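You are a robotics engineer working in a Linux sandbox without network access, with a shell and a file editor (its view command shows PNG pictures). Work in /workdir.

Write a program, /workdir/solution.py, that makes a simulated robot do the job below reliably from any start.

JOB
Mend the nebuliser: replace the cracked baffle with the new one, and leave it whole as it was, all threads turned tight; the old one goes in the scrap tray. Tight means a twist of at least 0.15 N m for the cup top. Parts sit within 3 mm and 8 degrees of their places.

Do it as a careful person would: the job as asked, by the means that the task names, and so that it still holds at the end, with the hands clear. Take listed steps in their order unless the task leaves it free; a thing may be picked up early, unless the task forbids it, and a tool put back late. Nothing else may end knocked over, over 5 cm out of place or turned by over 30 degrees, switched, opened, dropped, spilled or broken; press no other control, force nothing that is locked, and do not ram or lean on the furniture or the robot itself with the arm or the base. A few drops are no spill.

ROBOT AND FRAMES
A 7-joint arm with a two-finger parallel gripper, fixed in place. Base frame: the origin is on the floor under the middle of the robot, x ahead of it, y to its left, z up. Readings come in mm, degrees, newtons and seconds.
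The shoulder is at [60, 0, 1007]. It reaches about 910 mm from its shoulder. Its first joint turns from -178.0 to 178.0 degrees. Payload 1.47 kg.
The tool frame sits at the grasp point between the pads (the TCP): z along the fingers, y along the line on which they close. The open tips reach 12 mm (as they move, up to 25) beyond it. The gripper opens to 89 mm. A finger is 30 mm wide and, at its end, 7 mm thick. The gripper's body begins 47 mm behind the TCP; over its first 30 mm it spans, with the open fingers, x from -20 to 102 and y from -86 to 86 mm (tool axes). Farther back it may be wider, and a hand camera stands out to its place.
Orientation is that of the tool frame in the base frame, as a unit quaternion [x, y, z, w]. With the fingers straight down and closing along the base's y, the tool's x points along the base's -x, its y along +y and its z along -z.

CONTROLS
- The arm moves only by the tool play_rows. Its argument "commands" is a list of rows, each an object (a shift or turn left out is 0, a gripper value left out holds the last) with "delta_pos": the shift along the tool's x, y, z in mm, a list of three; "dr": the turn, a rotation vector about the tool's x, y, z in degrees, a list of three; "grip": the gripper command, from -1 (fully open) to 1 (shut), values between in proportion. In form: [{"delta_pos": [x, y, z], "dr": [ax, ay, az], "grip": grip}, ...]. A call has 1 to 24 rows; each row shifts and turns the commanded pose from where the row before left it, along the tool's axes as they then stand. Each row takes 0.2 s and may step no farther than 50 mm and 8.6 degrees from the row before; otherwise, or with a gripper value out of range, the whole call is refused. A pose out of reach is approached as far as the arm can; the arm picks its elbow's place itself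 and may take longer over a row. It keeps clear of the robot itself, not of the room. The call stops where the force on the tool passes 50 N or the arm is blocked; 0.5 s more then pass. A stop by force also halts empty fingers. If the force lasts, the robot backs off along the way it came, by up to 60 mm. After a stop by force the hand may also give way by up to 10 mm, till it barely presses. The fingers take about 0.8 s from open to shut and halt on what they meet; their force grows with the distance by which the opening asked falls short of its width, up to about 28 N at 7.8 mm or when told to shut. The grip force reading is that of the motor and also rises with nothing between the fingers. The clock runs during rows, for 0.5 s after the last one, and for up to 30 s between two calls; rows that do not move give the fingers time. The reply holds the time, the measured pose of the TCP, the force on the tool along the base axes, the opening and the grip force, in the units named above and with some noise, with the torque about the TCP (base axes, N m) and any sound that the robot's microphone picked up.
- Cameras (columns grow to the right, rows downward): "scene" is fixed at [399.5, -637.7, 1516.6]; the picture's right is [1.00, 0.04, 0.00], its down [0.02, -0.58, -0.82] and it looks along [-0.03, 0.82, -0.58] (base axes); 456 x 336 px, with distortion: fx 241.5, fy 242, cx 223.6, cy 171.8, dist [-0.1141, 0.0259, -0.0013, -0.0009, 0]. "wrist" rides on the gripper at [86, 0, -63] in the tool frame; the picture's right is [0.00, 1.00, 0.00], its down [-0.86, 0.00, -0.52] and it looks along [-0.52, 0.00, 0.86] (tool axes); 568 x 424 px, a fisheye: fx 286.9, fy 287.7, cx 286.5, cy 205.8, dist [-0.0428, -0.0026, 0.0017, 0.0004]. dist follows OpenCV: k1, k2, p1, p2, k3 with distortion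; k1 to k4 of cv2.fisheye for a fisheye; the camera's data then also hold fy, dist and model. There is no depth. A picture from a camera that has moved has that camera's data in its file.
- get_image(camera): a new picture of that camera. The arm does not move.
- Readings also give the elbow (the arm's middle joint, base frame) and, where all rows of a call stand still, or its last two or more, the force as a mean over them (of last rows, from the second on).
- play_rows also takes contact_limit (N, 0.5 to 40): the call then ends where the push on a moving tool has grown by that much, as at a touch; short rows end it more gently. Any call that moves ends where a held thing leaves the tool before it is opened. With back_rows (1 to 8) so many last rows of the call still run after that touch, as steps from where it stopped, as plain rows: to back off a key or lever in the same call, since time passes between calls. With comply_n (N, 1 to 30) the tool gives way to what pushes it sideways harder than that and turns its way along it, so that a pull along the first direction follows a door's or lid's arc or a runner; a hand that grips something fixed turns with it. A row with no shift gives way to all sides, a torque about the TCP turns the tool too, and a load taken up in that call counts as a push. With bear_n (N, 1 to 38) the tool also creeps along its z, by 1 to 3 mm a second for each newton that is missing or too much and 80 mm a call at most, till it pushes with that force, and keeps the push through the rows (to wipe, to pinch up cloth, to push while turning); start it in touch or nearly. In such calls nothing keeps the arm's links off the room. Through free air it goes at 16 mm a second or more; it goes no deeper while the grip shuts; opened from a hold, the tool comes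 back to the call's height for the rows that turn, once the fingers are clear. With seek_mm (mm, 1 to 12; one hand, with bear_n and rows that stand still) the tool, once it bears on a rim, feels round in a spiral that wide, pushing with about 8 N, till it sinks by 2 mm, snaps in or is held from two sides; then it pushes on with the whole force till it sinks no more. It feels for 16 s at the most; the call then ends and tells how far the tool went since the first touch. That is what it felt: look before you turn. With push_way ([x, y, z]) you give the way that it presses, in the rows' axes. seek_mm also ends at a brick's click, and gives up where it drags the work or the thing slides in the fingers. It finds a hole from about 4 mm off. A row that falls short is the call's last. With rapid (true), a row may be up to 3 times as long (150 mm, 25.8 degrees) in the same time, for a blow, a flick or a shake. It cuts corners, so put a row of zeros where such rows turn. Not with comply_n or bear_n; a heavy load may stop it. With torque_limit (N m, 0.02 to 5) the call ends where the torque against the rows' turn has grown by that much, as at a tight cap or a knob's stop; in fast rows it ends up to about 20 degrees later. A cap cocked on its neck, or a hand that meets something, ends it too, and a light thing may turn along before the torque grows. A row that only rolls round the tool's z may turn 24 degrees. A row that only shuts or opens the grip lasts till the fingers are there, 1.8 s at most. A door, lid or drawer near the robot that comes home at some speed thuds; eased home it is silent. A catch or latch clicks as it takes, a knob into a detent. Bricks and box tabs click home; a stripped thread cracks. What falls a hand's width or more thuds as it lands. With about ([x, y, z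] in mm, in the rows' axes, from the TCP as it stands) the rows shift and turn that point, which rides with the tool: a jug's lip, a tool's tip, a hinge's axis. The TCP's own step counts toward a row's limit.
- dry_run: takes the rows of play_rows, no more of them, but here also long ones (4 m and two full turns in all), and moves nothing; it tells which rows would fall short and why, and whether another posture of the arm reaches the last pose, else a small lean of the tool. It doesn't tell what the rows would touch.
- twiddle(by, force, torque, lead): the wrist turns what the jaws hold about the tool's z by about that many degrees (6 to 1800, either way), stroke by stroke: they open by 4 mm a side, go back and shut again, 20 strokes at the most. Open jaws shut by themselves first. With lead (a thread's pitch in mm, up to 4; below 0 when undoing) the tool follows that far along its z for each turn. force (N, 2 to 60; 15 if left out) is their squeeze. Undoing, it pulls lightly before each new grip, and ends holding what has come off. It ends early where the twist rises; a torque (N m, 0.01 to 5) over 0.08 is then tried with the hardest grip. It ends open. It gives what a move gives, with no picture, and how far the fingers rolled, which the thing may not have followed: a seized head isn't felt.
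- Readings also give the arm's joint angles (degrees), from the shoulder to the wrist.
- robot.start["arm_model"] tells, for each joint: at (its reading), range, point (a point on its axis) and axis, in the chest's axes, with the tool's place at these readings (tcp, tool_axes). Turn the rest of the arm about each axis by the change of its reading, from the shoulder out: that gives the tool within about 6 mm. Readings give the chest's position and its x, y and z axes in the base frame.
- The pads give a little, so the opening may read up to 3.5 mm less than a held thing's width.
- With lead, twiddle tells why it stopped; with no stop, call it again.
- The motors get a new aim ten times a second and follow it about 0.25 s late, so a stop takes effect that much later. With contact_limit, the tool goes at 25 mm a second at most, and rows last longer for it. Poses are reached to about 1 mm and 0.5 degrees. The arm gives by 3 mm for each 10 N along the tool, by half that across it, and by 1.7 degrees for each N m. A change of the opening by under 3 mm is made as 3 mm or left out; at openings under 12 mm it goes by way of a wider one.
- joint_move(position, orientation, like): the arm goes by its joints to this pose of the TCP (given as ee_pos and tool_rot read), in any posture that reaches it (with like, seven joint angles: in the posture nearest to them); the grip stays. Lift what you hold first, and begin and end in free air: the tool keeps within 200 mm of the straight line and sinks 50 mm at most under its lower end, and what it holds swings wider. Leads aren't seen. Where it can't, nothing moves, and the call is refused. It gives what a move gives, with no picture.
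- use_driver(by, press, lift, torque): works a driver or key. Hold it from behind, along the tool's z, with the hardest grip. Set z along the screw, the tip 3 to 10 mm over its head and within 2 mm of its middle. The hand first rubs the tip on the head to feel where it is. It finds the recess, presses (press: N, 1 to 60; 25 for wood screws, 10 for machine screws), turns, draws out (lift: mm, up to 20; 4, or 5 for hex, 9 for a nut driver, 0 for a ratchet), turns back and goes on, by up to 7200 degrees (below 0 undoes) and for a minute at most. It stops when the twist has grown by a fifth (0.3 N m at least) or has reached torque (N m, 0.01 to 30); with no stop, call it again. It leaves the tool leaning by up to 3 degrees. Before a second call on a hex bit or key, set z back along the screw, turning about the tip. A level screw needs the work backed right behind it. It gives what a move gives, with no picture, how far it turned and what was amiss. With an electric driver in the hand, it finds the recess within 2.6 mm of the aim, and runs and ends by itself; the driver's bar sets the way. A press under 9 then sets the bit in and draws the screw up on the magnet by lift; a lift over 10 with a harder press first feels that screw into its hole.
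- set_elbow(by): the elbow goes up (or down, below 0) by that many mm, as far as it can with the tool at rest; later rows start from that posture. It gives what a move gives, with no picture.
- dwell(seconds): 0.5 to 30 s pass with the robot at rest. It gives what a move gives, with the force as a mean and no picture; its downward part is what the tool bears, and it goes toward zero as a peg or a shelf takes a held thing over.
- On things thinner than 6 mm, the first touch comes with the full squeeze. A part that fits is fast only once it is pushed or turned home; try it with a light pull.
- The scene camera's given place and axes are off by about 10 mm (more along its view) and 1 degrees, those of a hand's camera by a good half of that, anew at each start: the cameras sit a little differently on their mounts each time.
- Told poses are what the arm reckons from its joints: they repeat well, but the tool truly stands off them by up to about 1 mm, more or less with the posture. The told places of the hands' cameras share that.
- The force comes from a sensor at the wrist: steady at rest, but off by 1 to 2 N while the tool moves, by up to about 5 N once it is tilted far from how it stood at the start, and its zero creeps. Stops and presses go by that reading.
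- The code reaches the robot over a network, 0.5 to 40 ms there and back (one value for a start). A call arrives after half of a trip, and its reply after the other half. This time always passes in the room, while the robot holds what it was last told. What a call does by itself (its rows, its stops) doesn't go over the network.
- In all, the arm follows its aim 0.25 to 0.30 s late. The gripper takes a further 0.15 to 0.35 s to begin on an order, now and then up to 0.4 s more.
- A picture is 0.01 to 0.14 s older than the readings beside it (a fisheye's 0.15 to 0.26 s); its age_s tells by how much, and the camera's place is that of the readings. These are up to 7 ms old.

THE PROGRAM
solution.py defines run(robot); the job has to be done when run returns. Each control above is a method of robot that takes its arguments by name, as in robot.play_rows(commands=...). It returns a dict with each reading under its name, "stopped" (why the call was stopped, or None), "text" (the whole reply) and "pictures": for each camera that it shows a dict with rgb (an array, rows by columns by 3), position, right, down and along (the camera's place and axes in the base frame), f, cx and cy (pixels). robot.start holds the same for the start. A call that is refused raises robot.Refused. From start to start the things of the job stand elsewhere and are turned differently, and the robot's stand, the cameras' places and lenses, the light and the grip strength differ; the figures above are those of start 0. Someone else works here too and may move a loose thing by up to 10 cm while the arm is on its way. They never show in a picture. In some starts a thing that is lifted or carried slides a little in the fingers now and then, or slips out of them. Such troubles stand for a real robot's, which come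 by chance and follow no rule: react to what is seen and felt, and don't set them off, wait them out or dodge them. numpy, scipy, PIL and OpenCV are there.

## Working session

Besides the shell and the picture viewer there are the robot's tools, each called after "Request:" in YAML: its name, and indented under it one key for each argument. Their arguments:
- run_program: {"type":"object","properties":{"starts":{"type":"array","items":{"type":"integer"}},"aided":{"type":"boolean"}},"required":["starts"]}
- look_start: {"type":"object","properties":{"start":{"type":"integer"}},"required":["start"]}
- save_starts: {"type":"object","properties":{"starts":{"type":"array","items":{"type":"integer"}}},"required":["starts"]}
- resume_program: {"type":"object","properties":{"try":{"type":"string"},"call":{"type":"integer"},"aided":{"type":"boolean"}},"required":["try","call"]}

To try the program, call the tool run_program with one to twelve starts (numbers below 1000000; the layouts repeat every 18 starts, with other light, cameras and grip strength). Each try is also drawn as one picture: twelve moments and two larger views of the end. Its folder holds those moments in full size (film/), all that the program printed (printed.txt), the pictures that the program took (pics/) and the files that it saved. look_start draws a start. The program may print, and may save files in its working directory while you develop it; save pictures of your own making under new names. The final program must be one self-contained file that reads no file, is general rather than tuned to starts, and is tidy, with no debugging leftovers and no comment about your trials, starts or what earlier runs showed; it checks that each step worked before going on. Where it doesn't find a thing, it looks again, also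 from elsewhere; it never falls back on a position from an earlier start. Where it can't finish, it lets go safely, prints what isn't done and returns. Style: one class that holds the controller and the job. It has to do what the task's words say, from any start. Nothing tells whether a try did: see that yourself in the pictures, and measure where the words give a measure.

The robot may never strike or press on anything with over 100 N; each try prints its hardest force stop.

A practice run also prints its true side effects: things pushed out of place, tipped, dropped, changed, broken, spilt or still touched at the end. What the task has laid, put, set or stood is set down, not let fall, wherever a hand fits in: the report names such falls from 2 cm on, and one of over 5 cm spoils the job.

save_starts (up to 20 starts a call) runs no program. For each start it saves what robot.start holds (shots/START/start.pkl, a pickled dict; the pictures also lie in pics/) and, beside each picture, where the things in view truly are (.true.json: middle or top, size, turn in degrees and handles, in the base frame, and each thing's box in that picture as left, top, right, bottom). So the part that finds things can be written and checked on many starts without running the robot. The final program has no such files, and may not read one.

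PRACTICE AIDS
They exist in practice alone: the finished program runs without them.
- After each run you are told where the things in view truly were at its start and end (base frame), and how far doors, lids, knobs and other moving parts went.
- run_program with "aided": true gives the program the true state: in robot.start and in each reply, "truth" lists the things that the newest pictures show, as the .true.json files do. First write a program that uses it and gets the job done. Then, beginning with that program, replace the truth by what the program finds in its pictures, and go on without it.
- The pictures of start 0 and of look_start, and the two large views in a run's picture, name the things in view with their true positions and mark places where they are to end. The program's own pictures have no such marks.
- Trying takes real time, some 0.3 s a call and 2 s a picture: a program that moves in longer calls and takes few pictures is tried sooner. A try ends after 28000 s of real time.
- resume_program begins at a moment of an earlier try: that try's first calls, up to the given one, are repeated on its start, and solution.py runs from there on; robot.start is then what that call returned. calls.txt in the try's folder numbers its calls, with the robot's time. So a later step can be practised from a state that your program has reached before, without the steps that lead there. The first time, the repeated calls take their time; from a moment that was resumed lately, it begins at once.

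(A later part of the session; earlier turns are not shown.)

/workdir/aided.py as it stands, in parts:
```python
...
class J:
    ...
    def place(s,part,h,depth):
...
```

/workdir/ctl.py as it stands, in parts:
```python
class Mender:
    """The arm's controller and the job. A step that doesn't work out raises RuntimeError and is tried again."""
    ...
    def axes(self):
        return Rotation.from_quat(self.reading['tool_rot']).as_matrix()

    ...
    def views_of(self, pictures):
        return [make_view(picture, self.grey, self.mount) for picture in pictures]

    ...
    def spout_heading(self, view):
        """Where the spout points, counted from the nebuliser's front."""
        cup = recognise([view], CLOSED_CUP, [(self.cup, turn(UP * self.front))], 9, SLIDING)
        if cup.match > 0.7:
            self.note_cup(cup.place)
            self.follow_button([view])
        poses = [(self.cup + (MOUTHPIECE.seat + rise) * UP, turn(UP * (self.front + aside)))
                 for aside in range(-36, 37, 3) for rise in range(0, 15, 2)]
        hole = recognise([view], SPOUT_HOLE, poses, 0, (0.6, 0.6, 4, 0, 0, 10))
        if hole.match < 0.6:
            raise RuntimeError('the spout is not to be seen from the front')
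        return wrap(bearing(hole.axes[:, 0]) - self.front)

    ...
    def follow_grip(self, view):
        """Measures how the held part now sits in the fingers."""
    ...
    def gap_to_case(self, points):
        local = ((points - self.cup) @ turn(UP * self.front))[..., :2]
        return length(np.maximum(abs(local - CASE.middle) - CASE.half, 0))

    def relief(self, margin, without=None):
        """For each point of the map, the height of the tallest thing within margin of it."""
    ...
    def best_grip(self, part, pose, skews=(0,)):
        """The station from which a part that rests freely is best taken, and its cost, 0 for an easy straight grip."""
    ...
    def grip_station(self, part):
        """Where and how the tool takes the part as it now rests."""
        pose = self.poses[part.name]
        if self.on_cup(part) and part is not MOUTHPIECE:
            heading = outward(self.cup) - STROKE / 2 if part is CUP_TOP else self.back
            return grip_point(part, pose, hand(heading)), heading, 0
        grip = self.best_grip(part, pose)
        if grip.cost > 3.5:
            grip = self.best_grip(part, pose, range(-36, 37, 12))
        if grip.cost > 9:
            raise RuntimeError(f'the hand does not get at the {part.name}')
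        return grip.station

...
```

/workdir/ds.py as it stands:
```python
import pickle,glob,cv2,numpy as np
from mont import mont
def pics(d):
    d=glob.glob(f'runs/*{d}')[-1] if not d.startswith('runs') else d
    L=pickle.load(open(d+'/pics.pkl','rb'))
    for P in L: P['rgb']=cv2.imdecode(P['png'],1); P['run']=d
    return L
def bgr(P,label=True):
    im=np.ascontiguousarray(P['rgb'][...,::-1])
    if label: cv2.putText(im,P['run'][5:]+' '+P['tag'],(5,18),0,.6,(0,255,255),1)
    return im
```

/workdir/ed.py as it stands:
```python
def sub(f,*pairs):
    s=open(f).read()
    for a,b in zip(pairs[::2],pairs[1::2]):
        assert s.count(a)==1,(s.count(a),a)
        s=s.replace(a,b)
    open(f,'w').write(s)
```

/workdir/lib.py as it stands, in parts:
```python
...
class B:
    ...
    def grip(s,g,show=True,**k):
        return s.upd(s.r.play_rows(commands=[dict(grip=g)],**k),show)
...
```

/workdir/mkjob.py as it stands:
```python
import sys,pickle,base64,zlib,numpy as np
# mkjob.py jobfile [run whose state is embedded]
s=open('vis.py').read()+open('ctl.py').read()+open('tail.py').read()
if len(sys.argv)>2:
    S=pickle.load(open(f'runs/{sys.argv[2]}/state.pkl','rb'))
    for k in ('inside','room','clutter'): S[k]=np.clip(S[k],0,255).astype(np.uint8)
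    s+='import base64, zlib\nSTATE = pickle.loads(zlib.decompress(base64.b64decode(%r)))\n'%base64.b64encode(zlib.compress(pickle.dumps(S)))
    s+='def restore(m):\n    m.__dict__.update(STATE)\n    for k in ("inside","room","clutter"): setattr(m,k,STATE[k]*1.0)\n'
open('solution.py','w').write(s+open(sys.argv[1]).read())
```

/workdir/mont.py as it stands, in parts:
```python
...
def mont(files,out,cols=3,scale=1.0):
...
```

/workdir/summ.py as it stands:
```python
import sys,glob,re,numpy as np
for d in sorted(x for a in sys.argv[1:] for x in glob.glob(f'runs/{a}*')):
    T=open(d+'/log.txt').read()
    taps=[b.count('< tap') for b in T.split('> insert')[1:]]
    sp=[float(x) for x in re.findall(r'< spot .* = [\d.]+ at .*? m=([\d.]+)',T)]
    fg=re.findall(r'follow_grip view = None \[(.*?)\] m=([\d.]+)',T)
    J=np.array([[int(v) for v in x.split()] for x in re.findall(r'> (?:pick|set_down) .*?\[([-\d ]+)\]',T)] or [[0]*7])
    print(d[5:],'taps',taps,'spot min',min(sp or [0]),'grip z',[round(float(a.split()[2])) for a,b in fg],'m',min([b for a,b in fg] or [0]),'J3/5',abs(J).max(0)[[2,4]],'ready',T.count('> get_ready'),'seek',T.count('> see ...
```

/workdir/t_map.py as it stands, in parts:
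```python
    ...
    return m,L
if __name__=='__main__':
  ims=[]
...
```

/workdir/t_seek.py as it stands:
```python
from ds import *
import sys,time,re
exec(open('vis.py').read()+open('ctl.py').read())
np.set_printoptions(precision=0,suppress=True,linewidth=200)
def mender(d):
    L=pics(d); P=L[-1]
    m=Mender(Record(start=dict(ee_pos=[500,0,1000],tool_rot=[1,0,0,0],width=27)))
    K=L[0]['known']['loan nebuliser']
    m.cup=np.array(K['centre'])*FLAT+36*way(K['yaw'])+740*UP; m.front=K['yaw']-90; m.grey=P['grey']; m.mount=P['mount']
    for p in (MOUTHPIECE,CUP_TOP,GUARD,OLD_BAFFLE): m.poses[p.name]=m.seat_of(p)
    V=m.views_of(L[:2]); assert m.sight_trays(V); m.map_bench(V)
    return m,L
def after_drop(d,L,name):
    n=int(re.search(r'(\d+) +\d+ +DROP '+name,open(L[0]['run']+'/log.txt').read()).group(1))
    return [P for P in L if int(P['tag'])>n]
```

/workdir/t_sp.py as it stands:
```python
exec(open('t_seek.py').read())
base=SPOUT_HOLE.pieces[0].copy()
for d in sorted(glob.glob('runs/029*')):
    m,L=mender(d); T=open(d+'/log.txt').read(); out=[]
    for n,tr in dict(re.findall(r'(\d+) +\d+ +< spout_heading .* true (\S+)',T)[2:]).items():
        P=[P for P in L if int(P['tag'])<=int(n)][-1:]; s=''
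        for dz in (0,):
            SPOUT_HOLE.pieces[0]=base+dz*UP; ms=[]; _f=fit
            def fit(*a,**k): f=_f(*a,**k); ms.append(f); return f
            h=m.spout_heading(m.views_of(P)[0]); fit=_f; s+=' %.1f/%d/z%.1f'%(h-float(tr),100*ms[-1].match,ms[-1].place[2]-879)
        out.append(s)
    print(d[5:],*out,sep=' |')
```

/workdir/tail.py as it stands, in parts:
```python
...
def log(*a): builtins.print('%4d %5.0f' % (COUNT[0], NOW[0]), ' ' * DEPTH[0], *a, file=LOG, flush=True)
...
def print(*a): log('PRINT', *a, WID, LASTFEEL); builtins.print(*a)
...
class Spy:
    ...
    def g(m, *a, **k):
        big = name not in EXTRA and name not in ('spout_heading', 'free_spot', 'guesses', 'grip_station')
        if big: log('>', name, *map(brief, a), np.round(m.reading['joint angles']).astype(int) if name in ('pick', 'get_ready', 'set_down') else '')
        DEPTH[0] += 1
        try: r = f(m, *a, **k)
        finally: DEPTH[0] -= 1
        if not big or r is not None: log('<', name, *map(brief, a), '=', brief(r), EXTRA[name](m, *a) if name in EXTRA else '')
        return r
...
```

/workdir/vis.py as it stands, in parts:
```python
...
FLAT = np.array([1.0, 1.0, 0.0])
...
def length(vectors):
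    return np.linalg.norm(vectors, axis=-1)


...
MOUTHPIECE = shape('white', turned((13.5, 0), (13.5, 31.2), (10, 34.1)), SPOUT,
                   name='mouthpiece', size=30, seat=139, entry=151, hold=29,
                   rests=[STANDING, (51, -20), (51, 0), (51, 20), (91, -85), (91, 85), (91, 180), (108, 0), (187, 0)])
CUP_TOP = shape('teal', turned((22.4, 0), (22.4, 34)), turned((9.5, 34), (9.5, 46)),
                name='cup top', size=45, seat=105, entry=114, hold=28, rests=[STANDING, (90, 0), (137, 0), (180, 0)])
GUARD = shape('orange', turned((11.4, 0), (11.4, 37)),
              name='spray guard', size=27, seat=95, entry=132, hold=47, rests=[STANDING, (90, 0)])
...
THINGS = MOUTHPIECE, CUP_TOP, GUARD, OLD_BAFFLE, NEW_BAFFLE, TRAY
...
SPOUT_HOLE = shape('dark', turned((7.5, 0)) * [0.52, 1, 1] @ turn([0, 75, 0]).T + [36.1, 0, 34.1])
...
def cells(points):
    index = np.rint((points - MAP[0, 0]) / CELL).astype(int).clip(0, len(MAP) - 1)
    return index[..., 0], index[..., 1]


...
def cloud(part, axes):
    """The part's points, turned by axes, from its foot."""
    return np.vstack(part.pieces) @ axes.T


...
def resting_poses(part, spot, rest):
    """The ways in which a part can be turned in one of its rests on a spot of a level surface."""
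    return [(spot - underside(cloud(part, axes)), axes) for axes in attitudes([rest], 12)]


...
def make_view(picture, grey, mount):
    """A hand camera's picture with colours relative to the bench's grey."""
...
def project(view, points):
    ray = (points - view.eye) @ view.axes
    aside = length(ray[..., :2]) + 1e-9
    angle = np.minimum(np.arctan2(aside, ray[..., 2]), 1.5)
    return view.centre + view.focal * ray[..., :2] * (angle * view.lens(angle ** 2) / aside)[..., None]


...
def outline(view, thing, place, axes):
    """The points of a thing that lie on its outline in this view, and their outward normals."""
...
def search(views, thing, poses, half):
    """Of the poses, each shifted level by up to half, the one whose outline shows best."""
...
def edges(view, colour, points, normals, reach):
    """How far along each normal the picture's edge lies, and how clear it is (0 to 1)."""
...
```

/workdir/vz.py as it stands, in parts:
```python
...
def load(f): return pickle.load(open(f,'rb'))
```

View /workdir/pics/m.png

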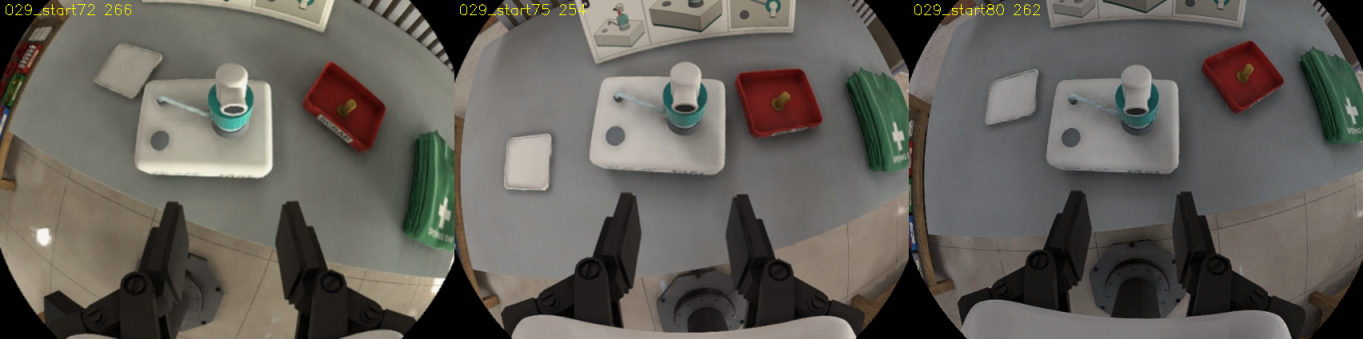

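```bash
cd /workdir && sed -i 's/poses, 0, (0.6, 0.6, 4, 0, 0, 10))/poses, 0, (0.6, 0.6, 4, 3, 3, 10))/; s/for rise in range(0, 15, 2)\]/for rise in range(0, 19, 2)]/' ctl.py && python t_sp.py
```

```text
029_start70 | -0.4/100/z5.7 | -0.4/100/z-0.0
029_start71 | -0.2/100/z3.8 | 0.1/100/z-0.4
029_start72 | -5.8/62/z9.0 | -0.1/100/z1.5
029_start73 | 0.5/100/z4.2 | 0.5/100/z-0.5
029_start74 | -0.0/100/z5.5 | -0.3/100/z-0.3
029_start75 | -0.3/100/z15.0 | 1.0/100/z-0.3
029_start76 | -0.4/100/z6.2 | 0.0/100/z1.5
029_start77 | -0.1/100/z7.8 | 0.5/100/z1.7
029_start78 | 0.0/100/z2.5 | 0.8/100/z2.1
029_start79 | -0.7/100/z6.0 | -1.0/100/z1.5
029_start80 | 1.0/100/z11.3 | 0.3/100/z-0.7
029_start81 | 0.7/100/z6.0 | 0.3/100/z-0.3
```

```bash
cd /workdir && cat > t_cramp.py <<'EOF'
exec(open('t_seek.py').read())
N={t.name:t for t in THINGS}
for d,name in (('030_start84','new baffle'),('030_start93','cracked baffle')):
    m=Mender(Record(start=dict(ee_pos=[500,0,1000],tool_rot=[1,0,0,0],width=27))); m.__dict__.update(pickle.load(open(f'runs/{d}/state.pkl','rb'))); m.blocked=[]
    part=N[name]
    for sk in ((0,),range(-36,37,12)):
        t=time.time(); g=m.best_grip(part,m.poses[name],sk); print(d,round(g.cost,1),g.station,round(time.time()-t,1))
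    rng=np.random.default_rng(0)
    for part in (part,GUARD,CUP_TOP,MOUTHPIECE):
        R=m.relief(2,part); R2=m.relief(40,part); out=[]
        for i in range(25):
            while True:
                spot=m.cup+rng.uniform(-200,200,3)*FLAT; P=resting_poses(part,spot,part.rests[rng.integers(1,len(part.rests))]); pl,ax=P[rng.integers(len(P))]
                if m.inside[cells(spot)]>40 and R[cells(pl+cloud(part,ax))].max()==0 and m.gap_to_case(spot)<80: break
            pose=Record(place=pl,axes=ax); a=m.best_grip(part,pose).cost; b=m.best_grip(part,pose,range(-36,37,12)).cost if a>3.5 else a
            out.append('%d'%a if a<3.5 else '%d>%d'%(a,b))
        print(part.name,*out)
EOF
python t_cramp.py
```

```text
030_start84 8.6 (array([512., 163., 769.]), np.float64(101.74794201927341), -33) 0.1
030_start84 8.6 (array([512., 163., 769.]), np.float64(101.74794201927341), -33) 0.8
new baffle 2 8>8 1 7>3 3 3>3 7>4 2 8>4 2 3>3 3 3>3 2 2 2 2 7>4 2 1 2 3>3 2 2 2
spray guard 2 3 7>7 2 2 2 7>4 1 3 16>6 2 2 2 12>4 2 2 2 2 2 2 2 2 2 2 2
cup top 2 2 3 2 2 1 2 2 2 2 2 7>3 2 2 3 2 2 3 2 3 2 2 2 2 1
mouthpiece 5>4 3 5>5 3 11>7 1 1 12>5 3>2 1 4>2 1 3 1 3 5>3 5>3 6>6 6>5 3>3 3 2 8>7 3 4>2
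030_start93 12.4 (array([ 653., -104.,  773.]), np.float64(40.31934550127709), 40) 0.1
030_start93 9.1 (array([ 660., -102.,  769.]), np.float64(-73.6806544987229), -16) 0.8
cracked baffle 3 18>14 3 2 2 2 2 7>2 2 2 7>3 2 7>3 11>7 2 2 2 1 7>3 2 12>9 2 2 2 11>4
spray guard 1 11>3 2 2 11>4 11>4 11>4 2 1 11>2 2 2 2 7>4 2 2 2 2 2 7>3 2 2 16>10 2 2
cup top 2 1 2 2 1 2 2 2 2 2 2 3 2 2 7>3 11>3 8>3 2 2 2 2 8>2 2 4>4 3
mouthpiece 3 12>4 3 2 3 3 10>3 3 3 11>4 13>4 4>3 1 6>4 8>4 4>3 4>2 3 6>5 3 7>6 4>3 2 3 3>3
```

```bash
cd /workdir && cat > t_sp2.py <<'EOF'
exec(open('t_seek.py').read())
ims=[]
for d,n in (('029_start72',266),('029_start72',281),('029_start75',254)):
    m,L=mender(d); P=[P for P in L if int(P['tag'])<=int(n)][-1:]; v=m.views_of(P)[0]; ms=[]; _f=fit
    def fit(*a,**k): f=_f(*a,**k); ms.append(f); return f
    with suppress(RuntimeError): m.spout_heading(v)
    fit=_f; pose=ms[-1]; print(P[0]['known']['mouthpiece'])
    pts,nr=outline(v,SPOUT_HOLE,pose.place,pose.axes); o,w=edges(v,'dark',pts,nr,2)
    u=project(v,pts.mean(0)).astype(int)-[0,15]; k=4; im=cv2.resize(bgr(P[0],0)[u[1]-55:u[1]+55,u[0]-55:u[0]+55],None,fx=k,fy=k,interpolation=cv2.INTER_CUBIC)
    for q,a,b in zip(project(v,pts),o,w): cv2.circle(im,tuple(((q-u+55.5)*k).astype(int)),1,(0,0,255) if b<.5 else (0,255,0) if abs(a)<.8 else (255,0,0),-1)
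    ims.append(im)
mont(ims,'pics/m.png',cols=3,scale=1)
EOF
python t_sp2.py | cut -c1-200
```

```text
{'name': 'mouthpiece', 'centre': [609.0, -69.0, 906.0], 'size': [27.0, 51.0, 39.0], 'yaw': -69.0, 'tilt': 7, 'foot_top_z': [883.0, 929.0]}
{'name': 'mouthpiece', 'centre': [607.0, -69.0, 898.0], 'size': [27.0, 51.0, 39.0], 'yaw': -69.0, 'tilt': 0, 'foot_top_z': [879.0, 918.0]}
{'name': 'mouthpiece', 'centre': [678.0, -11.0, 905.0], 'size': [27.0, 51.0, 39.0], 'yaw': -101.0, 'tilt': 5, 'foot_top_z': [884.0, 927.0]}
```

View /workdir/pics/m.png

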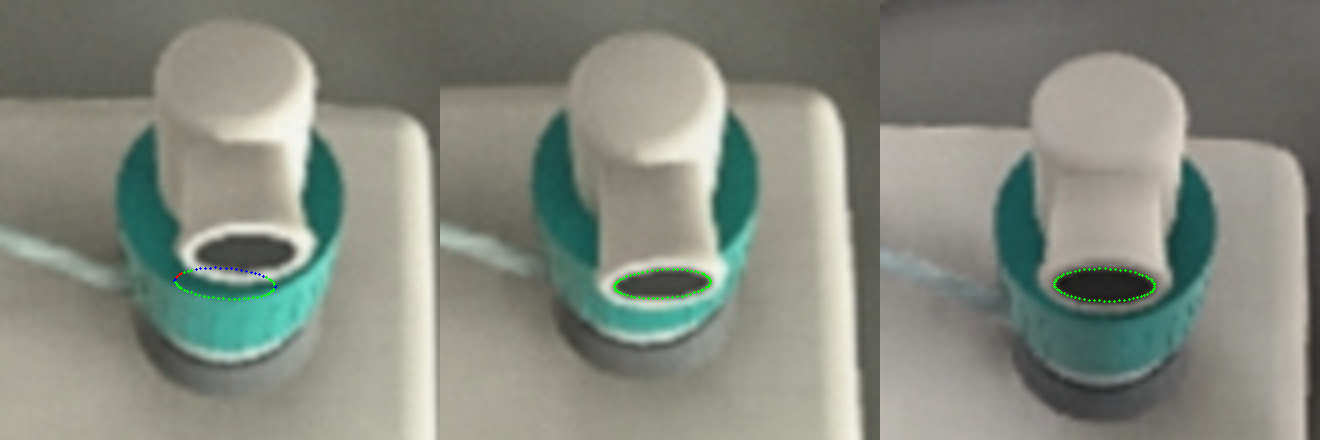

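```bash
cd /workdir && sed -i 's/poses, 0, (0.6, 0.6, 4, 3, 3, 10))/poses, 0, (0.6, 0.6, 4, 0, 0, 10))/; s/for rise in range(0, 19, 2)\]/for rise in range(-2, 31, 2)]/' ctl.py && python t_sp.py && python - <<'EOF'
from ed import sub
sub('ctl.py',"        if grip.cost > 9:\n","        if grip.cost > 10:\n")
EOF
python mkjob.py j_drop.py
```

```text
029_start70 | -0.7/100/z6.0 | -0.4/100/z0.5
029_start71 | -0.4/100/z3.8 | 0.0/100/z-0.6
029_start72 | -0.0/96/z21.3 | 0.1/100/z1.1
029_start73 | 0.8/100/z4.4 | 0.7/100/z-0.4
029_start74 | -0.0/100/z5.4 | -0.4/100/z-0.6
029_start75 | -0.3/100/z16.5 | 1.1/100/z-1.3
029_start76 | -0.3/100/z6.9 | 0.3/100/z2.2
029_start77 | -0.0/100/z8.2 | 0.5/100/z1.1
029_start78 | -0.5/100/z2.8 | 0.5/100/z2.4
029_start79 | -0.5/100/z6.7 | -0.7/100/z1.9
029_start80 | 1.2/100/z12.4 | 0.3/100/z-0.5
029_start81 | 0.5/100/z6.9 | 0.1/100/z-0.0
```

Request:
run_program:
  starts: [86,87,88,92,93,94,95,96,97,98,99,100]
  aided: true

```text
start 86: the program ran to its end; ended at 610 s after 347 calls; force stops 0; side effects: none; picture: runs/031_start86/film.png
truly, at the start (base frame, mm): loan nebuliser middle [535.0, -23.0, 797.0], turned -99.0 degrees; new baffle middle [504.0, 166.0, 764.0], turned -91.0 degrees; cup top middle [529.0, -58.0, 868.0], turned -99.0 degrees; mouthpiece middle [517.0, -56.0, 898.0], turned -99.0 degrees; scrap tray inside top [539.0, -252.0, 744.0], turned -113.0 degrees; scrap tray middle [539.0, -252.0, 755.0], turned -113.0 degrees
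truly, at the end (base frame, mm): loan nebuliser middle [535.0, -24.0, 797.0], turned -100.0 degrees; cup top middle [529.0, -58.0, 868.0], turned 64.0 degrees; mouthpiece middle [517.0, -57.0, 898.0], turned -96.0 degrees; cracked baffle middle [539.0, -251.0, 764.0], turned -119.0 degrees; scrap tray inside top [539.0, -252.0, 744.0], turned -113.0 degrees; white spares tray middle [504.0, 166.0, 744.0], turned -91.0 degrees; scrap tray middle [539.0, -252.0, 755.0], turned -113.0 degrees; nebuliser leaflet middle [778.0, -37.0, 873.0], turned -95.0 degrees
Trouble: the mouthpiece is not in the fingers.
Trouble: the mouthpiece is not in the fingers.
Trouble: the new baffle is not in the fingers.
The nebuliser is mended.

start 87: the program ran to its end; ended at 588 s after 340 calls; force stops 0; side effects: none; picture: runs/031_start87/film.png
truly, at the start (base frame, mm): loan nebuliser middle [539.0, -50.0, 797.0], turned -104.0 degrees; new baffle middle [538.0, 202.0, 764.0], turned -17.0 degrees; cup top middle [531.0, -84.0, 868.0], turned -104.0 degrees; mouthpiece middle [519.0, -81.0, 898.0], turned -104.0 degrees; scrap tray inside top [562.0, -300.0, 744.0], turned -99.0 degrees
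truly, at the end (base frame, mm): loan nebuliser middle [538.0, -50.0, 797.0], turned -105.0 degrees; cup top middle [530.0, -84.0, 868.0], turned 148.0 degrees; mouthpiece middle [518.0, -81.0, 898.0], turned -102.0 degrees; cracked baffle middle [562.0, -299.0, 764.0], turned -121.0 degrees; scrap tray inside top [562.0, -300.0, 744.0], turned -99.0 degrees; scrap tray middle [562.0, -300.0, 755.0], turned -99.0 degrees; white spares tray middle [568.0, 165.0, 744.0], turned -91.0 degrees; nebuliser leaflet middle [770.0, -141.0, 873.0], turned -90.0 degrees
Trouble: the mouthpiece is not in the fingers.
Trouble: the cup top is not in the fingers.
The nebuliser is mended.

start 88: the program ran to its end; ended at 753 s after 432 calls; force stops 0; side effects: none; picture: runs/031_start88/film.png
truly, at the start (base frame, mm): loan nebuliser middle [614.0, -132.0, 797.0], turned -80.0 degrees; new baffle middle [684.0, 109.0, 764.0], turned 1.0 degrees; cup top middle [620.0, -166.0, 868.0], turned -80.0 degrees; mouthpiece middle [608.0, -168.0, 898.0], turned -80.0 degrees; scrap tray inside top [665.0, -356.0, 744.0], turned -81.0 degrees
truly, at the end (base frame, mm): loan nebuliser middle [614.0, -132.0, 797.0], turned -80.0 degrees; cup top middle [620.0, -166.0, 868.0], turned 172.0 degrees; mouthpiece middle [608.0, -168.0, 898.0], turned -81.0 degrees; cracked baffle middle [663.0, -353.0, 764.0], turned -134.0 degrees; scrap tray inside top [666.0, -356.0, 744.0], turned -81.0 degrees; scrap tray middle [666.0, -356.0, 755.0], turned -81.0 degrees; white spares tray middle [681.0, 76.0, 744.0], turned -67.0 degrees
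Trouble: the mouthpiece is not in the fingers.
Trouble: the mouthpiece is not in the fingers.
Trouble: it found no way there; nothing moved.
Trouble: the spray guard is not in the fingers.
Trouble: the cracked baffle is not in the fingers.
Trouble: the spray guard is not in the fingers.
The nebuliser is mended.

start 92: the program ran to its end; ended at 546 s after 310 calls; force stops 0; side effects: none; picture: runs/031_start92/film.png
truly, at the start (base frame, mm): loan nebuliser middle [414.0, -106.0, 797.0], turned -93.0 degrees; new baffle middle [485.0, 113.0, 764.0], turned -84.0 degrees; cup top middle [413.0, -141.0, 868.0], turned -93.0 degrees; mouthpiece middle [400.0, -140.0, 898.0], turned -93.0 degrees; scrap tray inside top [552.0, -326.0, 744.0], turned -77.0 degrees; scrap tray middle [552.0, -326.0, 755.0], turned -77.0 degrees
truly, at the end (base frame, mm): loan nebuliser middle [414.0, -106.0, 797.0], turned -93.0 degrees; new baffle middle [415.0, -365.0, 749.0], turned -62.0 degrees; spray guard middle [559.0, -25.0, 758.0], turned -93.0 degrees; cup top middle [558.0, -114.0, 763.0], turned -74.0 degrees; mouthpiece middle [393.0, -293.0, 759.0], turned -101.0 degrees; cracked baffle middle [554.0, -325.0, 764.0], turned -132.0 degrees; scrap tray inside top [552.0, -326.0, 744.0], turned -77.0 degrees; white spares tray middle [485.0, 113.0, 744.0], turned -84.0 degrees
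Trouble: the new baffle is not in the fingers.
Trouble: something is in the way of the hand at the new baffle.
Trouble: something is in the way of the hand at the new baffle.
Trouble: something is in the way of the hand at the new baffle.
Trouble: something is in the way of the hand at the new baffle.
Not done: fit the new baffle; fit the spray guard; fit the cup top; fit the mouthpiece.

start 93: the program ran to its end; ended at 632 s after 374 calls; force stops 1, the hardest at 60 N; side effects: none; picture: runs/031_start93/film.png
truly, at the start (base frame, mm): loan nebuliser middle [695.0, 22.0, 797.0], turned -103.0 degrees; new baffle middle [694.0, 281.0, 764.0], turned -98.0 degrees; cup top middle [688.0, -12.0, 868.0], turned -103.0 degrees; mouthpiece middle [676.0, -9.0, 898.0], turned -103.0 degrees; scrap tray inside top [717.0, -186.0, 744.0], turned -88.0 degrees
truly, at the end (base frame, mm): loan nebuliser middle [696.0, 22.0, 797.0], turned -103.0 degrees; cup top middle [688.0, -12.0, 868.0], turned 87.0 degrees; mouthpiece middle [676.0, -9.0, 898.0], turned -104.0 degrees; cracked baffle middle [712.0, -186.0, 764.0], turned -55.0 degrees; scrap tray inside top [717.0, -186.0, 744.0], turned -88.0 degrees; scrap tray middle [717.0, -186.0, 755.0], turned -88.0 degrees; white spares tray middle [694.0, 281.0, 744.0], turned -98.0 degrees
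Trouble: the cracked baffle is not in the fingers.
Trouble: the spray guard is not in the fingers.
Trouble: the mouthpiece has slid in the fingers.
The nebuliser is mended.

start 94: the program ran to its end; ended at 605 s after 342 calls; force stops 0; side effects: none; picture: runs/031_start94/film.png
truly, at the start (base frame, mm): loan nebuliser middle [507.0, 30.0, 797.0], turned -78.0 degrees; new baffle middle [561.0, 261.0, 764.0], turned 92.0 degrees; cup top middle [514.0, -4.0, 868.0], turned -78.0 degrees; mouthpiece middle [502.0, -7.0, 898.0], turned -78.0 degrees; scrap tray inside top [569.0, -210.0, 744.0], turned -119.0 degrees; white spares tray middle [543.0, 218.0, 744.0], turned -103.0 degrees
truly, at the end (base frame, mm): loan nebuliser middle [507.0, 29.0, 797.0], turned -79.0 degrees; cup top middle [514.0, -5.0, 868.0], turned 91.0 degrees; mouthpiece middle [502.0, -8.0, 898.0], turned -76.0 degrees; cracked baffle middle [568.0, -208.0, 764.0], turned -113.0 degrees; scrap tray inside top [569.0, -210.0, 744.0], turned -119.0 degrees; scrap tray middle [569.0, -210.0, 755.0], turned -119.0 degrees; white spares tray middle [543.0, 218.0, 744.0], turned -103.0 degrees
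Trouble: the mouthpiece is not in the fingers.
Trouble: the spray guard is not in the fingers.
The nebuliser is mended.

start 95: the program ran to its end; ended at 710 s after 403 calls; force stops 0; side effects: none; picture: runs/031_start95/film.png
truly, at the start (base frame, mm): loan nebuliser middle [689.0, 77.0, 797.0], turned -75.0 degrees; new baffle middle [595.0, 318.0, 764.0], turned 20.0 degrees; cup top middle [698.0, 43.0, 868.0], turned -75.0 degrees; mouthpiece middle [687.0, 40.0, 898.0], turned -75.0 degrees; scrap tray inside top [668.0, -164.0, 744.0], turned -81.0 degrees; green t-shirt middle [547.0, -413.0, 792.0], its own corners (two of the hem, then the upper outer ends) [[657.0, -388.0, 795.0], [654.0, -464.0, 789.0], [575.0, -480.0, 791.0], [578.0, -351.0, 792.0]], the middle of its top edge [659.0, -411.0, 791.0], 28% lying open; folded green t-shirt middle [566.0, -410.0, 771.0], turned -89.0 degrees; scrap tray middle [668.0, -164.0, 755.0], turned -81.0 degrees; folded green t-shirt middle [565.0, -418.0, 750.0], turned -91.0 degrees
truly, at the end (base frame, mm): loan nebuliser middle [689.0, 76.0, 797.0], turned -76.0 degrees; cup top middle [697.0, 42.0, 868.0], turned 158.0 degrees; mouthpiece middle [686.0, 39.0, 898.0], turned -74.0 degrees; cracked baffle middle [668.0, -163.0, 764.0], turned 5.0 degrees; scrap tray inside top [668.0, -164.0, 744.0], turned -81.0 degrees; scrap tray middle [668.0, -164.0, 755.0], turned -81.0 degrees; nebuliser leaflet middle [903.0, 55.0, 873.0], turned -90.0 degrees; white spares tray middle [626.0, 330.0, 744.0], turned -74.0 degrees
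Trouble: the cup top is not in the fingers.
Trouble: the cracked baffle is not in the fingers.
Trouble: the mouthpiece has slid in the fingers.
The nebuliser is mended.

start 96: the program ran to its end; ended at 650 s after 384 calls; force stops 1, the hardest at 50 N; side effects: none; picture: runs/031_start96/film.png
truly, at the start (base frame, mm): loan nebuliser middle [444.0, -62.0, 797.0], turned -122.0 degrees; new baffle middle [538.0, 184.0, 764.0], turned -32.0 degrees; cup top middle [425.0, -92.0, 868.0], turned -122.0 degrees; mouthpiece middle [415.0, -85.0, 898.0], turned -122.0 degrees; scrap tray inside top [495.0, -310.0, 744.0], turned -118.0 degrees; nebuliser leaflet middle [734.0, -64.0, 873.0], turned -93.0 degrees; white spares tray middle [522.0, 178.0, 744.0], turned -67.0 degrees; scrap tray middle [495.0, -310.0, 755.0], turned -118.0 degrees
truly, at the end (base frame, mm): loan nebuliser middle [443.0, -62.0, 797.0], turned -122.0 degrees; cup top middle [424.0, -92.0, 868.0], turned 43.0 degrees; mouthpiece middle [414.0, -86.0, 898.0], turned -120.0 degrees; cracked baffle middle [499.0, -311.0, 764.0], turned -56.0 degrees; scrap tray inside top [495.0, -310.0, 744.0], turned -118.0 degrees; scrap tray middle [495.0, -310.0, 755.0], turned -118.0 degrees
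Trouble: the cracked baffle is not in the fingers.
Trouble: the new baffle is not in the fingers.
The nebuliser is mended.

start 97: the program ran to its end; ended at 742 s after 406 calls; force stops 0; side effects: none; picture: runs/031_start97/film.png
truly, at the start (base frame, mm): loan nebuliser middle [564.0, -87.0, 797.0], turned -68.0 degrees; new baffle middle [550.0, 167.0, 764.0], turned -23.0 degrees; cup top middle [577.0, -119.0, 868.0], turned -68.0 degrees; mouthpiece middle [566.0, -124.0, 898.0], turned -68.0 degrees; scrap tray inside top [558.0, -331.0, 744.0], turned -103.0 degrees; white spares tray middle [582.0, 173.0, 744.0], turned -59.0 degrees
truly, at the end (base frame, mm): loan nebuliser middle [564.0, -87.0, 797.0], turned -68.0 degrees; cup top middle [577.0, -119.0, 868.0], turned 81.0 degrees; mouthpiece middle [566.0, -124.0, 898.0], turned -65.0 degrees; cracked baffle middle [558.0, -330.0, 764.0], turned -123.0 degrees; scrap tray inside top [558.0, -331.0, 744.0], turned -103.0 degrees; scrap tray middle [558.0, -331.0, 755.0], turned -103.0 degrees; white spares tray middle [582.0, 173.0, 744.0], turned -59.0 degrees; nebuliser leaflet middle [826.0, -169.0, 873.0], turned -85.0 degrees
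Trouble: the mouthpiece is not in the fingers.
Trouble: the cup top is not in the fingers.
The nebuliser is mended.

start 98: the program ran to its end; ended at 642 s after 388 calls; force stops 0; side effects: none; picture: runs/031_start98/film.png
truly, at the start (base frame, mm): loan nebuliser middle [527.0, -55.0, 797.0], turned -100.0 degrees; new baffle middle [611.0, 155.0, 764.0], turned 134.0 degrees; cup top middle [521.0, -90.0, 868.0], turned -100.0 degrees; mouthpiece middle [509.0, -87.0, 898.0], turned -100.0 degrees; scrap tray inside top [607.0, -301.0, 744.0], turned -67.0 degrees; scrap tray middle [607.0, -301.0, 755.0], turned -67.0 degrees
truly, at the end (base frame, mm): loan nebuliser middle [527.0, -56.0, 797.0], turned -100.0 degrees; cup top middle [521.0, -90.0, 868.0], turned 104.0 degrees; mouthpiece middle [509.0, -88.0, 898.0], turned -98.0 degrees; cracked baffle middle [605.0, -299.0, 764.0], turned -119.0 degrees; scrap tray inside top [607.0, -301.0, 744.0], turned -67.0 degrees; scrap tray middle [607.0, -301.0, 755.0], turned -67.0 degrees; white spares tray middle [637.0, 144.0, 744.0], turned -92.0 degrees
Trouble: the new baffle is not in the fingers.
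Trouble: the mouthpiece is not in the fingers.
The nebuliser is mended.

start 99: the program ran to its end; ended at 632 s after 365 calls; force stops 0; side effects: none; picture: runs/031_start99/film.png
truly, at the start (base frame, mm): loan nebuliser middle [459.0, 67.0, 797.0], turned -107.0 degrees; new baffle middle [510.0, 365.0, 764.0], turned -25.0 degrees; cup top middle [448.0, 34.0, 868.0], turned -107.0 degrees; mouthpiece middle [437.0, 37.0, 898.0], turned -107.0 degrees; scrap tray inside top [536.0, -173.0, 744.0], turned -79.0 degrees
truly, at the end (base frame, mm): loan nebuliser middle [458.0, 67.0, 797.0], turned -108.0 degrees; cup top middle [447.0, 33.0, 868.0], turned 82.0 degrees; mouthpiece middle [435.0, 37.0, 898.0], turned -107.0 degrees; cracked baffle middle [532.0, -171.0, 764.0], turned -68.0 degrees; scrap tray inside top [536.0, -173.0, 744.0], turned -79.0 degrees; scrap tray middle [536.0, -173.0, 755.0], turned -79.0 degrees
Trouble: the cracked baffle is not in the fingers.
Trouble: the mouthpiece is not in the fingers.
Trouble: the mouthpiece has slid in the fingers.
The nebuliser is mended.

start 100: the program ran to its end; ended at 605 s after 341 calls; force stops 0; side effects: none; picture: runs/031_start100/film.png
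truly, at the start (base frame, mm): loan nebuliser middle [600.0, -74.0, 797.0], turned -103.0 degrees; new baffle middle [544.0, 207.0, 764.0], turned -170.0 degrees; cup top middle [592.0, -108.0, 868.0], turned -103.0 degrees; mouthpiece middle [581.0, -106.0, 898.0], turned -103.0 degrees; scrap tray inside top [599.0, -286.0, 744.0], turned -98.0 degrees; scrap tray middle [599.0, -286.0, 755.0], turned -98.0 degrees
truly, at the end (base frame, mm): loan nebuliser middle [600.0, -75.0, 797.0], turned -103.0 degrees; cup top middle [592.0, -109.0, 868.0], turned 31.0 degrees; mouthpiece middle [580.0, -106.0, 898.0], turned -100.0 degrees; cracked baffle middle [597.0, -284.0, 764.0], turned -118.0 degrees; scrap tray inside top [599.0, -286.0, 744.0], turned -98.0 degrees; scrap tray middle [599.0, -286.0, 755.0], turned -98.0 degrees; nebuliser leaflet middle [841.0, -63.0, 873.0], turned -87.0 degrees; white spares tray middle [566.0, 194.0, 744.0], turned -106.0 degrees
Trouble: the cup top is not in the fingers.
Trouble: the cup top is not in the fingers.
The nebuliser is mended.
```

```bash
cd /workdir; cp vis.py old/vis31.py; cp ctl.py old/ctl31.py; python summ.py 031 | cut -c1-190; for s in 93 95 99; do grep -B5 "has slid" runs/031_start$s/log.txt | cut -c1-170 | grep "follow_grip\|take_hold\|spot"; done; grep -h "passed its limit" runs/031*/log.txt | cut -c1-150; grep -h "follow_grip.*yaw" runs/031*/log.txt | cut -c30-150 | head -30; grep -B4 -A3 "no way" runs/031_start88/log.txt | cut -c1-170;  awk '$1>=170' runs/031_start92/log.txt | cut -c1-200 | grep -v "guesses\|> pick\|> put_on" | tail -42
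```

```text
031_start100 taps [1, 1, 0, 2, 2] spot min 0.81 grip z [27, -8, 22, 47, 49, 51, 47, 27, 29] m 0.83 J3/5 [33 14] ready 2 seek 3 moved ['cup top'] tq ['0.47'] ['the cup top is not in the finge
031_start86 taps [0, 1, 1, 2, 2] spot min 0.68 grip z [24, 28, 47, 49, 49, 49, 46, 28, 27] m 0.88 J3/5 [29 26] ready 1 seek 3 moved ['mouthpiece'] tq ['0.4'] ['the mouthpiece is not in the f
031_start87 taps [1, 1, 2, 2] spot min 0.75 grip z [16, 29, 29, 47, 50, 50, 47, 27, 30] m 0.34 J3/5 [33  7] ready 3 seek 3 moved ['mouthpiece'] tq ['0.46'] ['the mouthpiece is not in the fin
031_start88 taps [1, 0, 1, 2, 2] spot min 0.8 grip z [12, 30, 29, 47, 49, 50, 10, 33, 47, 27, 28] m 0.27 J3/5 [42 31] ready 4 seek 7 moved ['mouthpiece', 'spray guard'] tq ['0.57'] ['the mou
031_start92 taps [0] spot min 0.76 grip z [28, 29, 47, 49, 16, 15, 16, 14, 13, 16, 14] m 0.81 J3/5 [37 27] ready 4 seek 8 moved ['new baffle'] tq [] ['the new baffle is not in the fingers. [
031_start93 taps [1, 0, 1, 2, 0, 2] spot min 0.7 grip z [27, 28, 47, 51, 49, 17, 33, 48, 29, 30, 30, 28] m 0.51 J3/5 [30 26] ready 2 seek 3 moved ['mouthpiece', 'spray guard'] tq ['0.36'] ['
031_start94 taps [1, 1, 2, 2] spot min 0.77 grip z [-4, 25, 28, 45, 52, 51, 46, 27, 27] m 0.80 J3/5 [36 23] ready 2 seek 4 moved ['mouthpiece'] tq ['0.52'] ['the mouthpiece is not in the fin
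031_start95 taps [1, 1, 2, 0, 2] spot min 0.78 grip z [29, 17, 30, 46, 14, 35, 49, 51, 47, 28, 29, 30, 30, 28] m 0.40 J3/5 [28 16] ready 2 seek 5 moved ['cracked baffle', 'cup top'] tq ['0.3
031_start96 taps [0, 1, 1, 2, 2] spot min 0.74 grip z [28, 29, 46, 16, 32, 50, 24, 34, 49, 47, 28, 27] m 0.68 J3/5 [33 13] ready 3 seek 4 moved ['cracked baffle', 'new baffle'] tq ['0.66'] [
031_start97 taps [1, 1, 2, 2] spot min 0.62 grip z [0, 29, 3, 18, 29, 47, 50, 50, 47, 27, 26] m 0.41 J3/5 [76 34] ready 6 seek 6 moved ['cup top', 'mouthpiece'] tq ['0.54'] ['the mouthpiece 
031_start98 taps [0, 1, 1, 2, 0, 2] spot min 0.79 grip z [28, 27, 46, 50, 15, 33, 49, 47, 27, 28, 28] m 0.71 J3/5 [21  8] ready 1 seek 4 moved ['new baffle'] tq ['0.52'] ['the new baffle is 
031_start99 taps [1, 1, 2, 0, 0, 2] spot min 0.7 grip z [28, 28, 47, 50, 50, 46, 28, 17, 28, 30, 30, 27] m 0.30 J3/5 [66 43] ready 3 seek 3 moved ['mouthpiece'] tq ['0.36'] ['the cracked baf
 321   532    < spot mouthpiece = 0.1 at [622.6 171.5 740.6] m=0.85 err [-0.4  0.8  0.6] tilt 0/0 yaw -0 last 0.85
 326   539    < take_hold mouthpiece = None [ 0.4  0.  28.1] 26.9
 329   547     < follow_grip view = None [-2.4  0.  29.7] m=0.93 err [1.9 0.2 1.2] tilt 0/11 yaw -0
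 358   632    < spot mouthpiece = 0.2 at [566.5   8.4 739.3] m=0.78 err [-1.1  0.4 -0.7] tilt 0/0 yaw -0 last 0.78
 360   637    < take_hold mouthpiece = None [-0.1  0.  29. ] 26.8
 363   643     < follow_grip view = None [-1.5 -0.  29.9] m=0.83 err [-0.6 -1.  -1. ] tilt 0/6 yaw -0
 312   537    < spot mouthpiece = 0.4 at [407.4 396.6 739.6] m=0.90 err [-0.1 -1.  -0.4] tilt 0/0 yaw 0 last 0.90
 314   542    < take_hold mouthpiece = None [ 0.1  0.  29.2] 26.9
 317   552     < follow_grip view = None [-1.4  0.  29.7] m=0.91 err [-0.4 -0.2 -0.6] tilt 0/7 yaw 0
 365   617    # [689.3 -10.6 937.9] 0.0 ['heard: snap', 'stopped in row 5: the force on the tool passed its limit at 60 N (the readings are from after
 375   634    # [426.4 -94.3 937.3] 0.0 ['heard: snap', 'stopped in row 5: the force on the tool passed its limit at 50 N (the readings are from after
view = None [ 0.1  0.  27.1] m=0.90 err [ 0.7 -0.3  0.4] tilt 0/1 yaw 1
view = None [ 0.4  0.  29. ] m=0.88 err [ 0.2  0.8 -0.6] tilt 0/1 yaw -1
view = None [-21.3 -12.2  23.5] m=0.95 err [ 0.3  0.5 -0.8] tilt 10/9 yaw 1
view = None [ 0.1 -0.  27.1] m=0.88 err [0.  0.  0.7] tilt 0/0 yaw -1
view = None [  4.6 -21.5  16.5] m=0.34 err [-0.1  0.1  0.2] tilt 92/91 yaw 118
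view = None [-18.6  12.1  28.9] m=0.98 err [ 0.8 -0.  -0.4] tilt 1/2 yaw -1
view = None [-0.3  0.  29.5] m=0.88 err [ 0.2  0.3 -0.6] tilt 0/1 yaw -1
view = None [-20.9  12.2  12.1] m=0.27 err [-0.5  1.2 -0.4] tilt 91/90 yaw 108
view = None [-19.1  12.2  29.5] m=0.98 err [-1.4 -0.  -1.1] tilt 1/0 yaw -2
view = None [ 0.7  0.  27.9] m=0.90 err [ 0.4  0.3 -0.2] tilt 0/1 yaw 1
view = None [ 0.2  0.  28.4] m=0.96 err [ 1.1 -1.3  1.5] tilt 1/0 yaw 1
view = None [-0.1  0.  27.3] m=0.51 err [0.1 1.3 1.1] tilt 1/1 yaw 0
view = None [-2.4  0.  29.7] m=0.93 err [1.9 0.2 1.2] tilt 0/11 yaw -0
view = None [-2.4  0.  29.8] m=0.91 err [1.1 0.6 0.7] tilt 12/0 yaw -1
view = None [ 0.2 -0.  27.5] m=0.75 err [0.5 0.6 2.1] tilt 1/1 yaw 0
view = None [-5.5 12.2 -3.7] m=1.00 err [3.9 1.  0.2] tilt 99/98 yaw 170
view = None [-12.3  12.1  25.4] m=0.89 err [ 1.  -0.6 -1.1] tilt 1/0 yaw -1
view = None [ 0.2 -0.  27.2] m=0.97 err [ 0.  -0.3 -0. ] tilt 0/1 yaw -0
view = None [-1.1 -0.  29.3] m=0.82 err [-0.5  0.1 -0.4] tilt 3/0 yaw -1
view = None [-1.5 12.1 28.9] m=0.95 err [-0.7 -0.9 -1. ] tilt 0/1 yaw 1
view = None [-1.5 -0.  29.9] m=0.83 err [-0.6 -1.  -1. ] tilt 0/6 yaw -0
view = None [-1.5 -0.  29.9] m=0.76 err [-0.3 -0.3 -0.8] tilt 6/0 yaw -1
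view = None [ 0.1 -0.  28.2] m=0.86 err [-0.6 -0.7  0.4] tilt 0/1 yaw -0
view = None [-0.3  0.  28.2] m=0.77 err [ 0.4  0.3 -0.2] tilt 1/0 yaw 1
view = None [ 0.5  0.  27.4] m=0.84 err [-0.4  0.4  0.5] tilt 1/1 yaw 0
view = None [-12.1  12.2  -0.5] m=0.93 err [ 4.5  3.1 -0.8] tilt 90/90 yaw 106
view = None [-17.8  12.2  28.8] m=0.82 err [-1.  -0.1  0.7] tilt 1/0 yaw -0
view = None [ 0.5  0.  26.4] m=0.80 err [0.4 0.3 1.4] tilt 1/1 yaw -0
view = None [ 0.3  0.  28.5] m=0.92 err [ 1.1 -0.5  0.5] tilt 0/1 yaw 1
view = None [ 2.5 12.1 28.2] m=0.72 err [-0.2 -0.8 -1.2] tilt 1/11 yaw -8
 106   213    < set_down 0 9 = True 
 106   213  > take_off cup top 
 106   213   > pick cup top [-72  47  42 153  10 -70 -32]
 106   213    > get_ready [-72  47  42 153  10 -70 -32]
 108   216  PRINT Trouble: it found no way there; nothing moved. [50.8] [[524.7, -284.8, 766.7], [0.2, -0.4, -0.3], [0.09, 0.03, 0.03]]
 108   216  > get_ready [-21 -26 -21 147 -69  -1  57]
 109   219  > take_off cup top 
 109   219   > pick cup top [ 2  1 -2 90  0 89  0]
 240   412   > park 
 240   412    < free_spot 17.1 = [[ 414. -366.  740.],14.0] 
 241   413    > set_down 0 9 [-66  21  16 127  21  27 -83]
 242   413     < follow_grip view = None [-21.4  -0.   13.4] m=0.98 err [-0.  -0.2 -0.5] tilt 89/90
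 246   419    < set_down 0 9 = True 
 246   419    > seek new baffle 
 254   433     < examine new baffle [ 417. -366.  748.] = True 0.94 err [ 0.7 -0.6  1.4] tilt 96/97
 254   433    > get_ready [-72   4  32 139 -11  21  15]
 256   438    < grip_station new baffle = [[ 426.6 -362.9  772. ],13.9,-33] 
 258   448  PRINT Trouble: something is in the way of the hand at the new baffle. [14.8] [[432.0, -361.6, 778.8], [1.0, 0.4, -0.5], [-0.04, 0.2, 0.01]]
 259   450    < grip_station new baffle = [[ 417.6 -365.2  767.8],13.9,0] 
 261   454    < spot new baffle = 0.3 at [ 396.5 -370.6  752.8] m=0.99 err [ 0.8 -0.9  1.4] tilt 96/97 last 0.99
 261   454    < grip_station new baffle = [[ 417.7 -365.4  767.8],13.8,0] 
 263   455    < spot new baffle = 0.4 at [ 396.2 -370.3  752.8] m=0.92 err [ 0.5 -0.6  1.4] tilt 96/97 last 0.92
 267   461    < take_hold new baffle = None [-21.7  -0.   15.5] 14.8
 267   461   > park 
 267   461    < free_spot 7.3 = [[ 414. -366.  740.],14.0] 
 268   462    > set_down 0 9 [-45  22  -2 123  13  33 -72]
 269   462     < follow_grip view = None [-21.7  -0.   15.5] m=0.92 err [ 0.2 -0.5  0.8] tilt 89/90
 273   468    < set_down 0 9 = True 
 273   468    > seek new baffle 
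 281   482     < examine new baffle [ 411. -369.  748.] = True 0.98 err [ 0.7 -1.  -0. ] tilt 96/97
 281   482    < grip_station new baffle = [[ 425.6 -363.1  770.6],15.0,-33] 
 283   492  PRINT Trouble: something is in the way of the hand at the new baffle. [14.8] [[428.8, -362.7, 777.1], [1.0, 0.4, -0.2], [-0.04, 0.18, 0.0]]
 284   494    < grip_station new baffle = [[ 416.7 -365.5  766.4],15.0,0] 
 286   498    < spot new baffle = 0.7 at [ 394.8 -371.   751.4] m=0.98 err [ 0. -1. -0.] tilt 96/97 last 0.98
 286   498    < grip_station new baffle = [[ 415.9 -365.5  766.4],14.4,0] 
 288   499    < spot new baffle = 0.1 at [ 394.9 -370.9  751.4] m=0.97 err [ 0.1 -1.  -0. ] tilt 96/97 last 0.97
 290   503    < take_hold new baffle = None [-21.7  -0.   14.4] 14.8
 290   503   > park 
 290   503    < free_spot 7.2 = [[ 414. -366.  740.],14.0] 
 291   505    > set_down 0 9 [-58  22  11 123   4  32 -66]
 292   505     < follow_grip view = None [-21.7  -0.   14.4] m=0.97 err [-0.9 -1.1 -0.6] tilt 89/90
 296   511    < set_down 0 9 = True 
 296   511    > seek new baffle 
 304   524     < examine new baffle [ 411. -369.  748.] = True 0.98 err [ 0.9 -1.1  0.6] tilt 96/97
 304   524    < grip_station new baffle = [[ 426.8 -363.3  771.3],14.7,-33] 
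 306   534  PRINT Trouble: something is in the way of the hand at the new baffle. [14.8] [[430.6, -362.6, 776.2], [0.8, 0.2, 0.6], [0.03, 0.07, 0.0]]
 307   537  > get_ready [-47  41  20  86 -35  83 -30]
 309   542  > withdraw 
 310   546  PRINT Not done: fit the new baffle; fit the spray guard; fit the cup top; fit the mouthpiece. [14.8] [[430.6, -362.6, 776.2], [0.8, 0.2, 0.6], [0.03, 0.07, 0.0]]
 310   546  END [('loan nebuliser', [414.0, -106.0, 797.0], -93.0, 0), ('cup top', [558.0, -114.0, 763.0], -74.0, 0), ('mouthpiece', [393.0, -293.0, 759.0], -101.0, 0)]
```

```bash
cd /workdir && cat > t_fg.py <<'EOF'
exec(open('t_seek.py').read())
import os
if not os.path.exists('fg.pkl'):
  H=[]
  for d in sorted(glob.glob('runs/029*')+glob.glob('runs/031*')+glob.glob('runs/030*')):
    L=pics(d); T=open(d+'/log.txt').read(); g=None
    for l in T.split('\n'):
        if (x:=re.search(r'take_hold mouthpiece = None \[(.*?)\] (\S+)',l)): g=np.array(x[1].split(),float); w=float(x[2])
        if 'follow_grip' in l and 'yaw' in l and g is not None and length(g-[0,0,29])<3:
            P=[P for P in L if int(P['tag'])<=int(l[:4])][-1]; H.append((P,g,w)); g=None
  pickle.dump(H,open('fg.pkl','wb'))
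H=pickle.load(open('fg.pkl','rb'))
def follow(P,g,w):
    m=Mender(Record(start=dict(ee_pos=P['ee'],tool_rot=Rotation.from_matrix(P['R']).as_quat(),width=w)))
    m.held=MOUTHPIECE; m.grip=Record(place=g.copy(),axes=np.diag([-1.,1,-1]),width=w); v=make_view(P,P['grey'],P['mount'])
    global fit
    ms=[]; _f=fit
    def fit(*a,**k): f=_f(*a,**k); ms.append((f,a[1])); return f
    m.follow_grip(v); fit=_f; return m,v,ms
if __name__=='__main__':
  ims=[]; out=[]
  for P,g,w in H:
    m,v,ms=follow(P,g,w); t=P['known']['mouthpiece']; pose=m.held_pose; tilt=np.degrees(np.arccos(pose.axes[2,2]))
    out.append('%s %d/%.0f z%.1f'%('>'.join('%d'%(100*f.match) for f,_ in ms),t['tilt'],tilt,pose.place[2]-t['foot_top_z'][0]))
    if ms[0][0].match<.8 and len(ims)<8:
        f,th=ms[0]; pts,nr=outline(v,th,f.place,f.axes); o,ww=edges(v,'white',pts,nr,2)
        u=np.array([284,300]); k=2; im=cv2.resize(bgr(P,0)[u[1]-170:u[1]+10,u[0]-90:u[0]+90],None,fx=k,fy=k,interpolation=cv2.INTER_CUBIC)
        for q,a,b in zip(project(v,pts),o,ww): cv2.circle(im,tuple(((q-u+[90.5,170.5])*k).astype(int)),1,(0,0,255) if b<.5 else (0,255,0) if abs(a)<.8 else (255,0,0),-1)
        ims.append(im)
  print(' | '.join(out))
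  if ims: mont(ims,'pics/m.png',cols=4,scale=1)
EOF
python t_fg.py
```

```text
89 5/1 z2.9 | 91 0/1 z1.4 | 89 0/1 z0.9 | 88 1/1 z1.2 | 85 1/1 z1.8 | 74>64 1/1 z1.5 | 88 0/1 z0.8 | 86 0/1 z0.9 | 71>55 0/1 z0.3 | 92 0/1 z1.6 | 86 3/0 z2.1 | 85 0/1 z1.2 | 69>55 7/1 z3.5 | 90 0/1 z0.9 | 75>79 0/1 z0.7 | 71>83 0/6 z-0.4 | 88 0/1 z1.2 | 84 0/1 z1.3 | 87 2/0 z2.4 | 89 1/1 z1.2 | 86 0/0 z0.2 | 89 0/1 z-0.0 | 90 0/1 z1.9 | 92 0/1 z1.6 | 83 1/1 z0.4 | 93 0/1 z0.9 | 97 1/1 z0.8 | 68>63 0/1 z-0.0 | 90 3/0 z0.7 | 81 0/1 z-0.7 | 82 0/1 z0.1 | 81 0/0 z0.9 | 73>76 1/1 z2.1 | 70>73 0/1 z1.0 | 95 0/1 z0.6 | 87 0/1 z1.4 | 90 0/1 z1.5 | 92 0/1 z1.1 | 87 0/1 z0.2 | 87 0/0 z0.8 | 89 0/1 z0.2 | 89 0/1 z0.7 | 95 1/0 z1.5 | 63>53 1/1 z2.0 | 89 0/1 z2.4 | 75>68 1/1 z2.9 | 94 0/1 z0.8 | 85 3/0 z1.6 | 70>84 0/6 z-2.3 | 86 0/1 z0.2 | 76>76 1/0 z0.7 | 85 1/1 z1.3 | 73>75 1/1 z2.1 | 91 0/1 z1.3 | 51>75 2/1 z0.6 | 94 1/1 z2.1 | 76>90 0/7 z-0.9 | 93 0/1 z0.8
```

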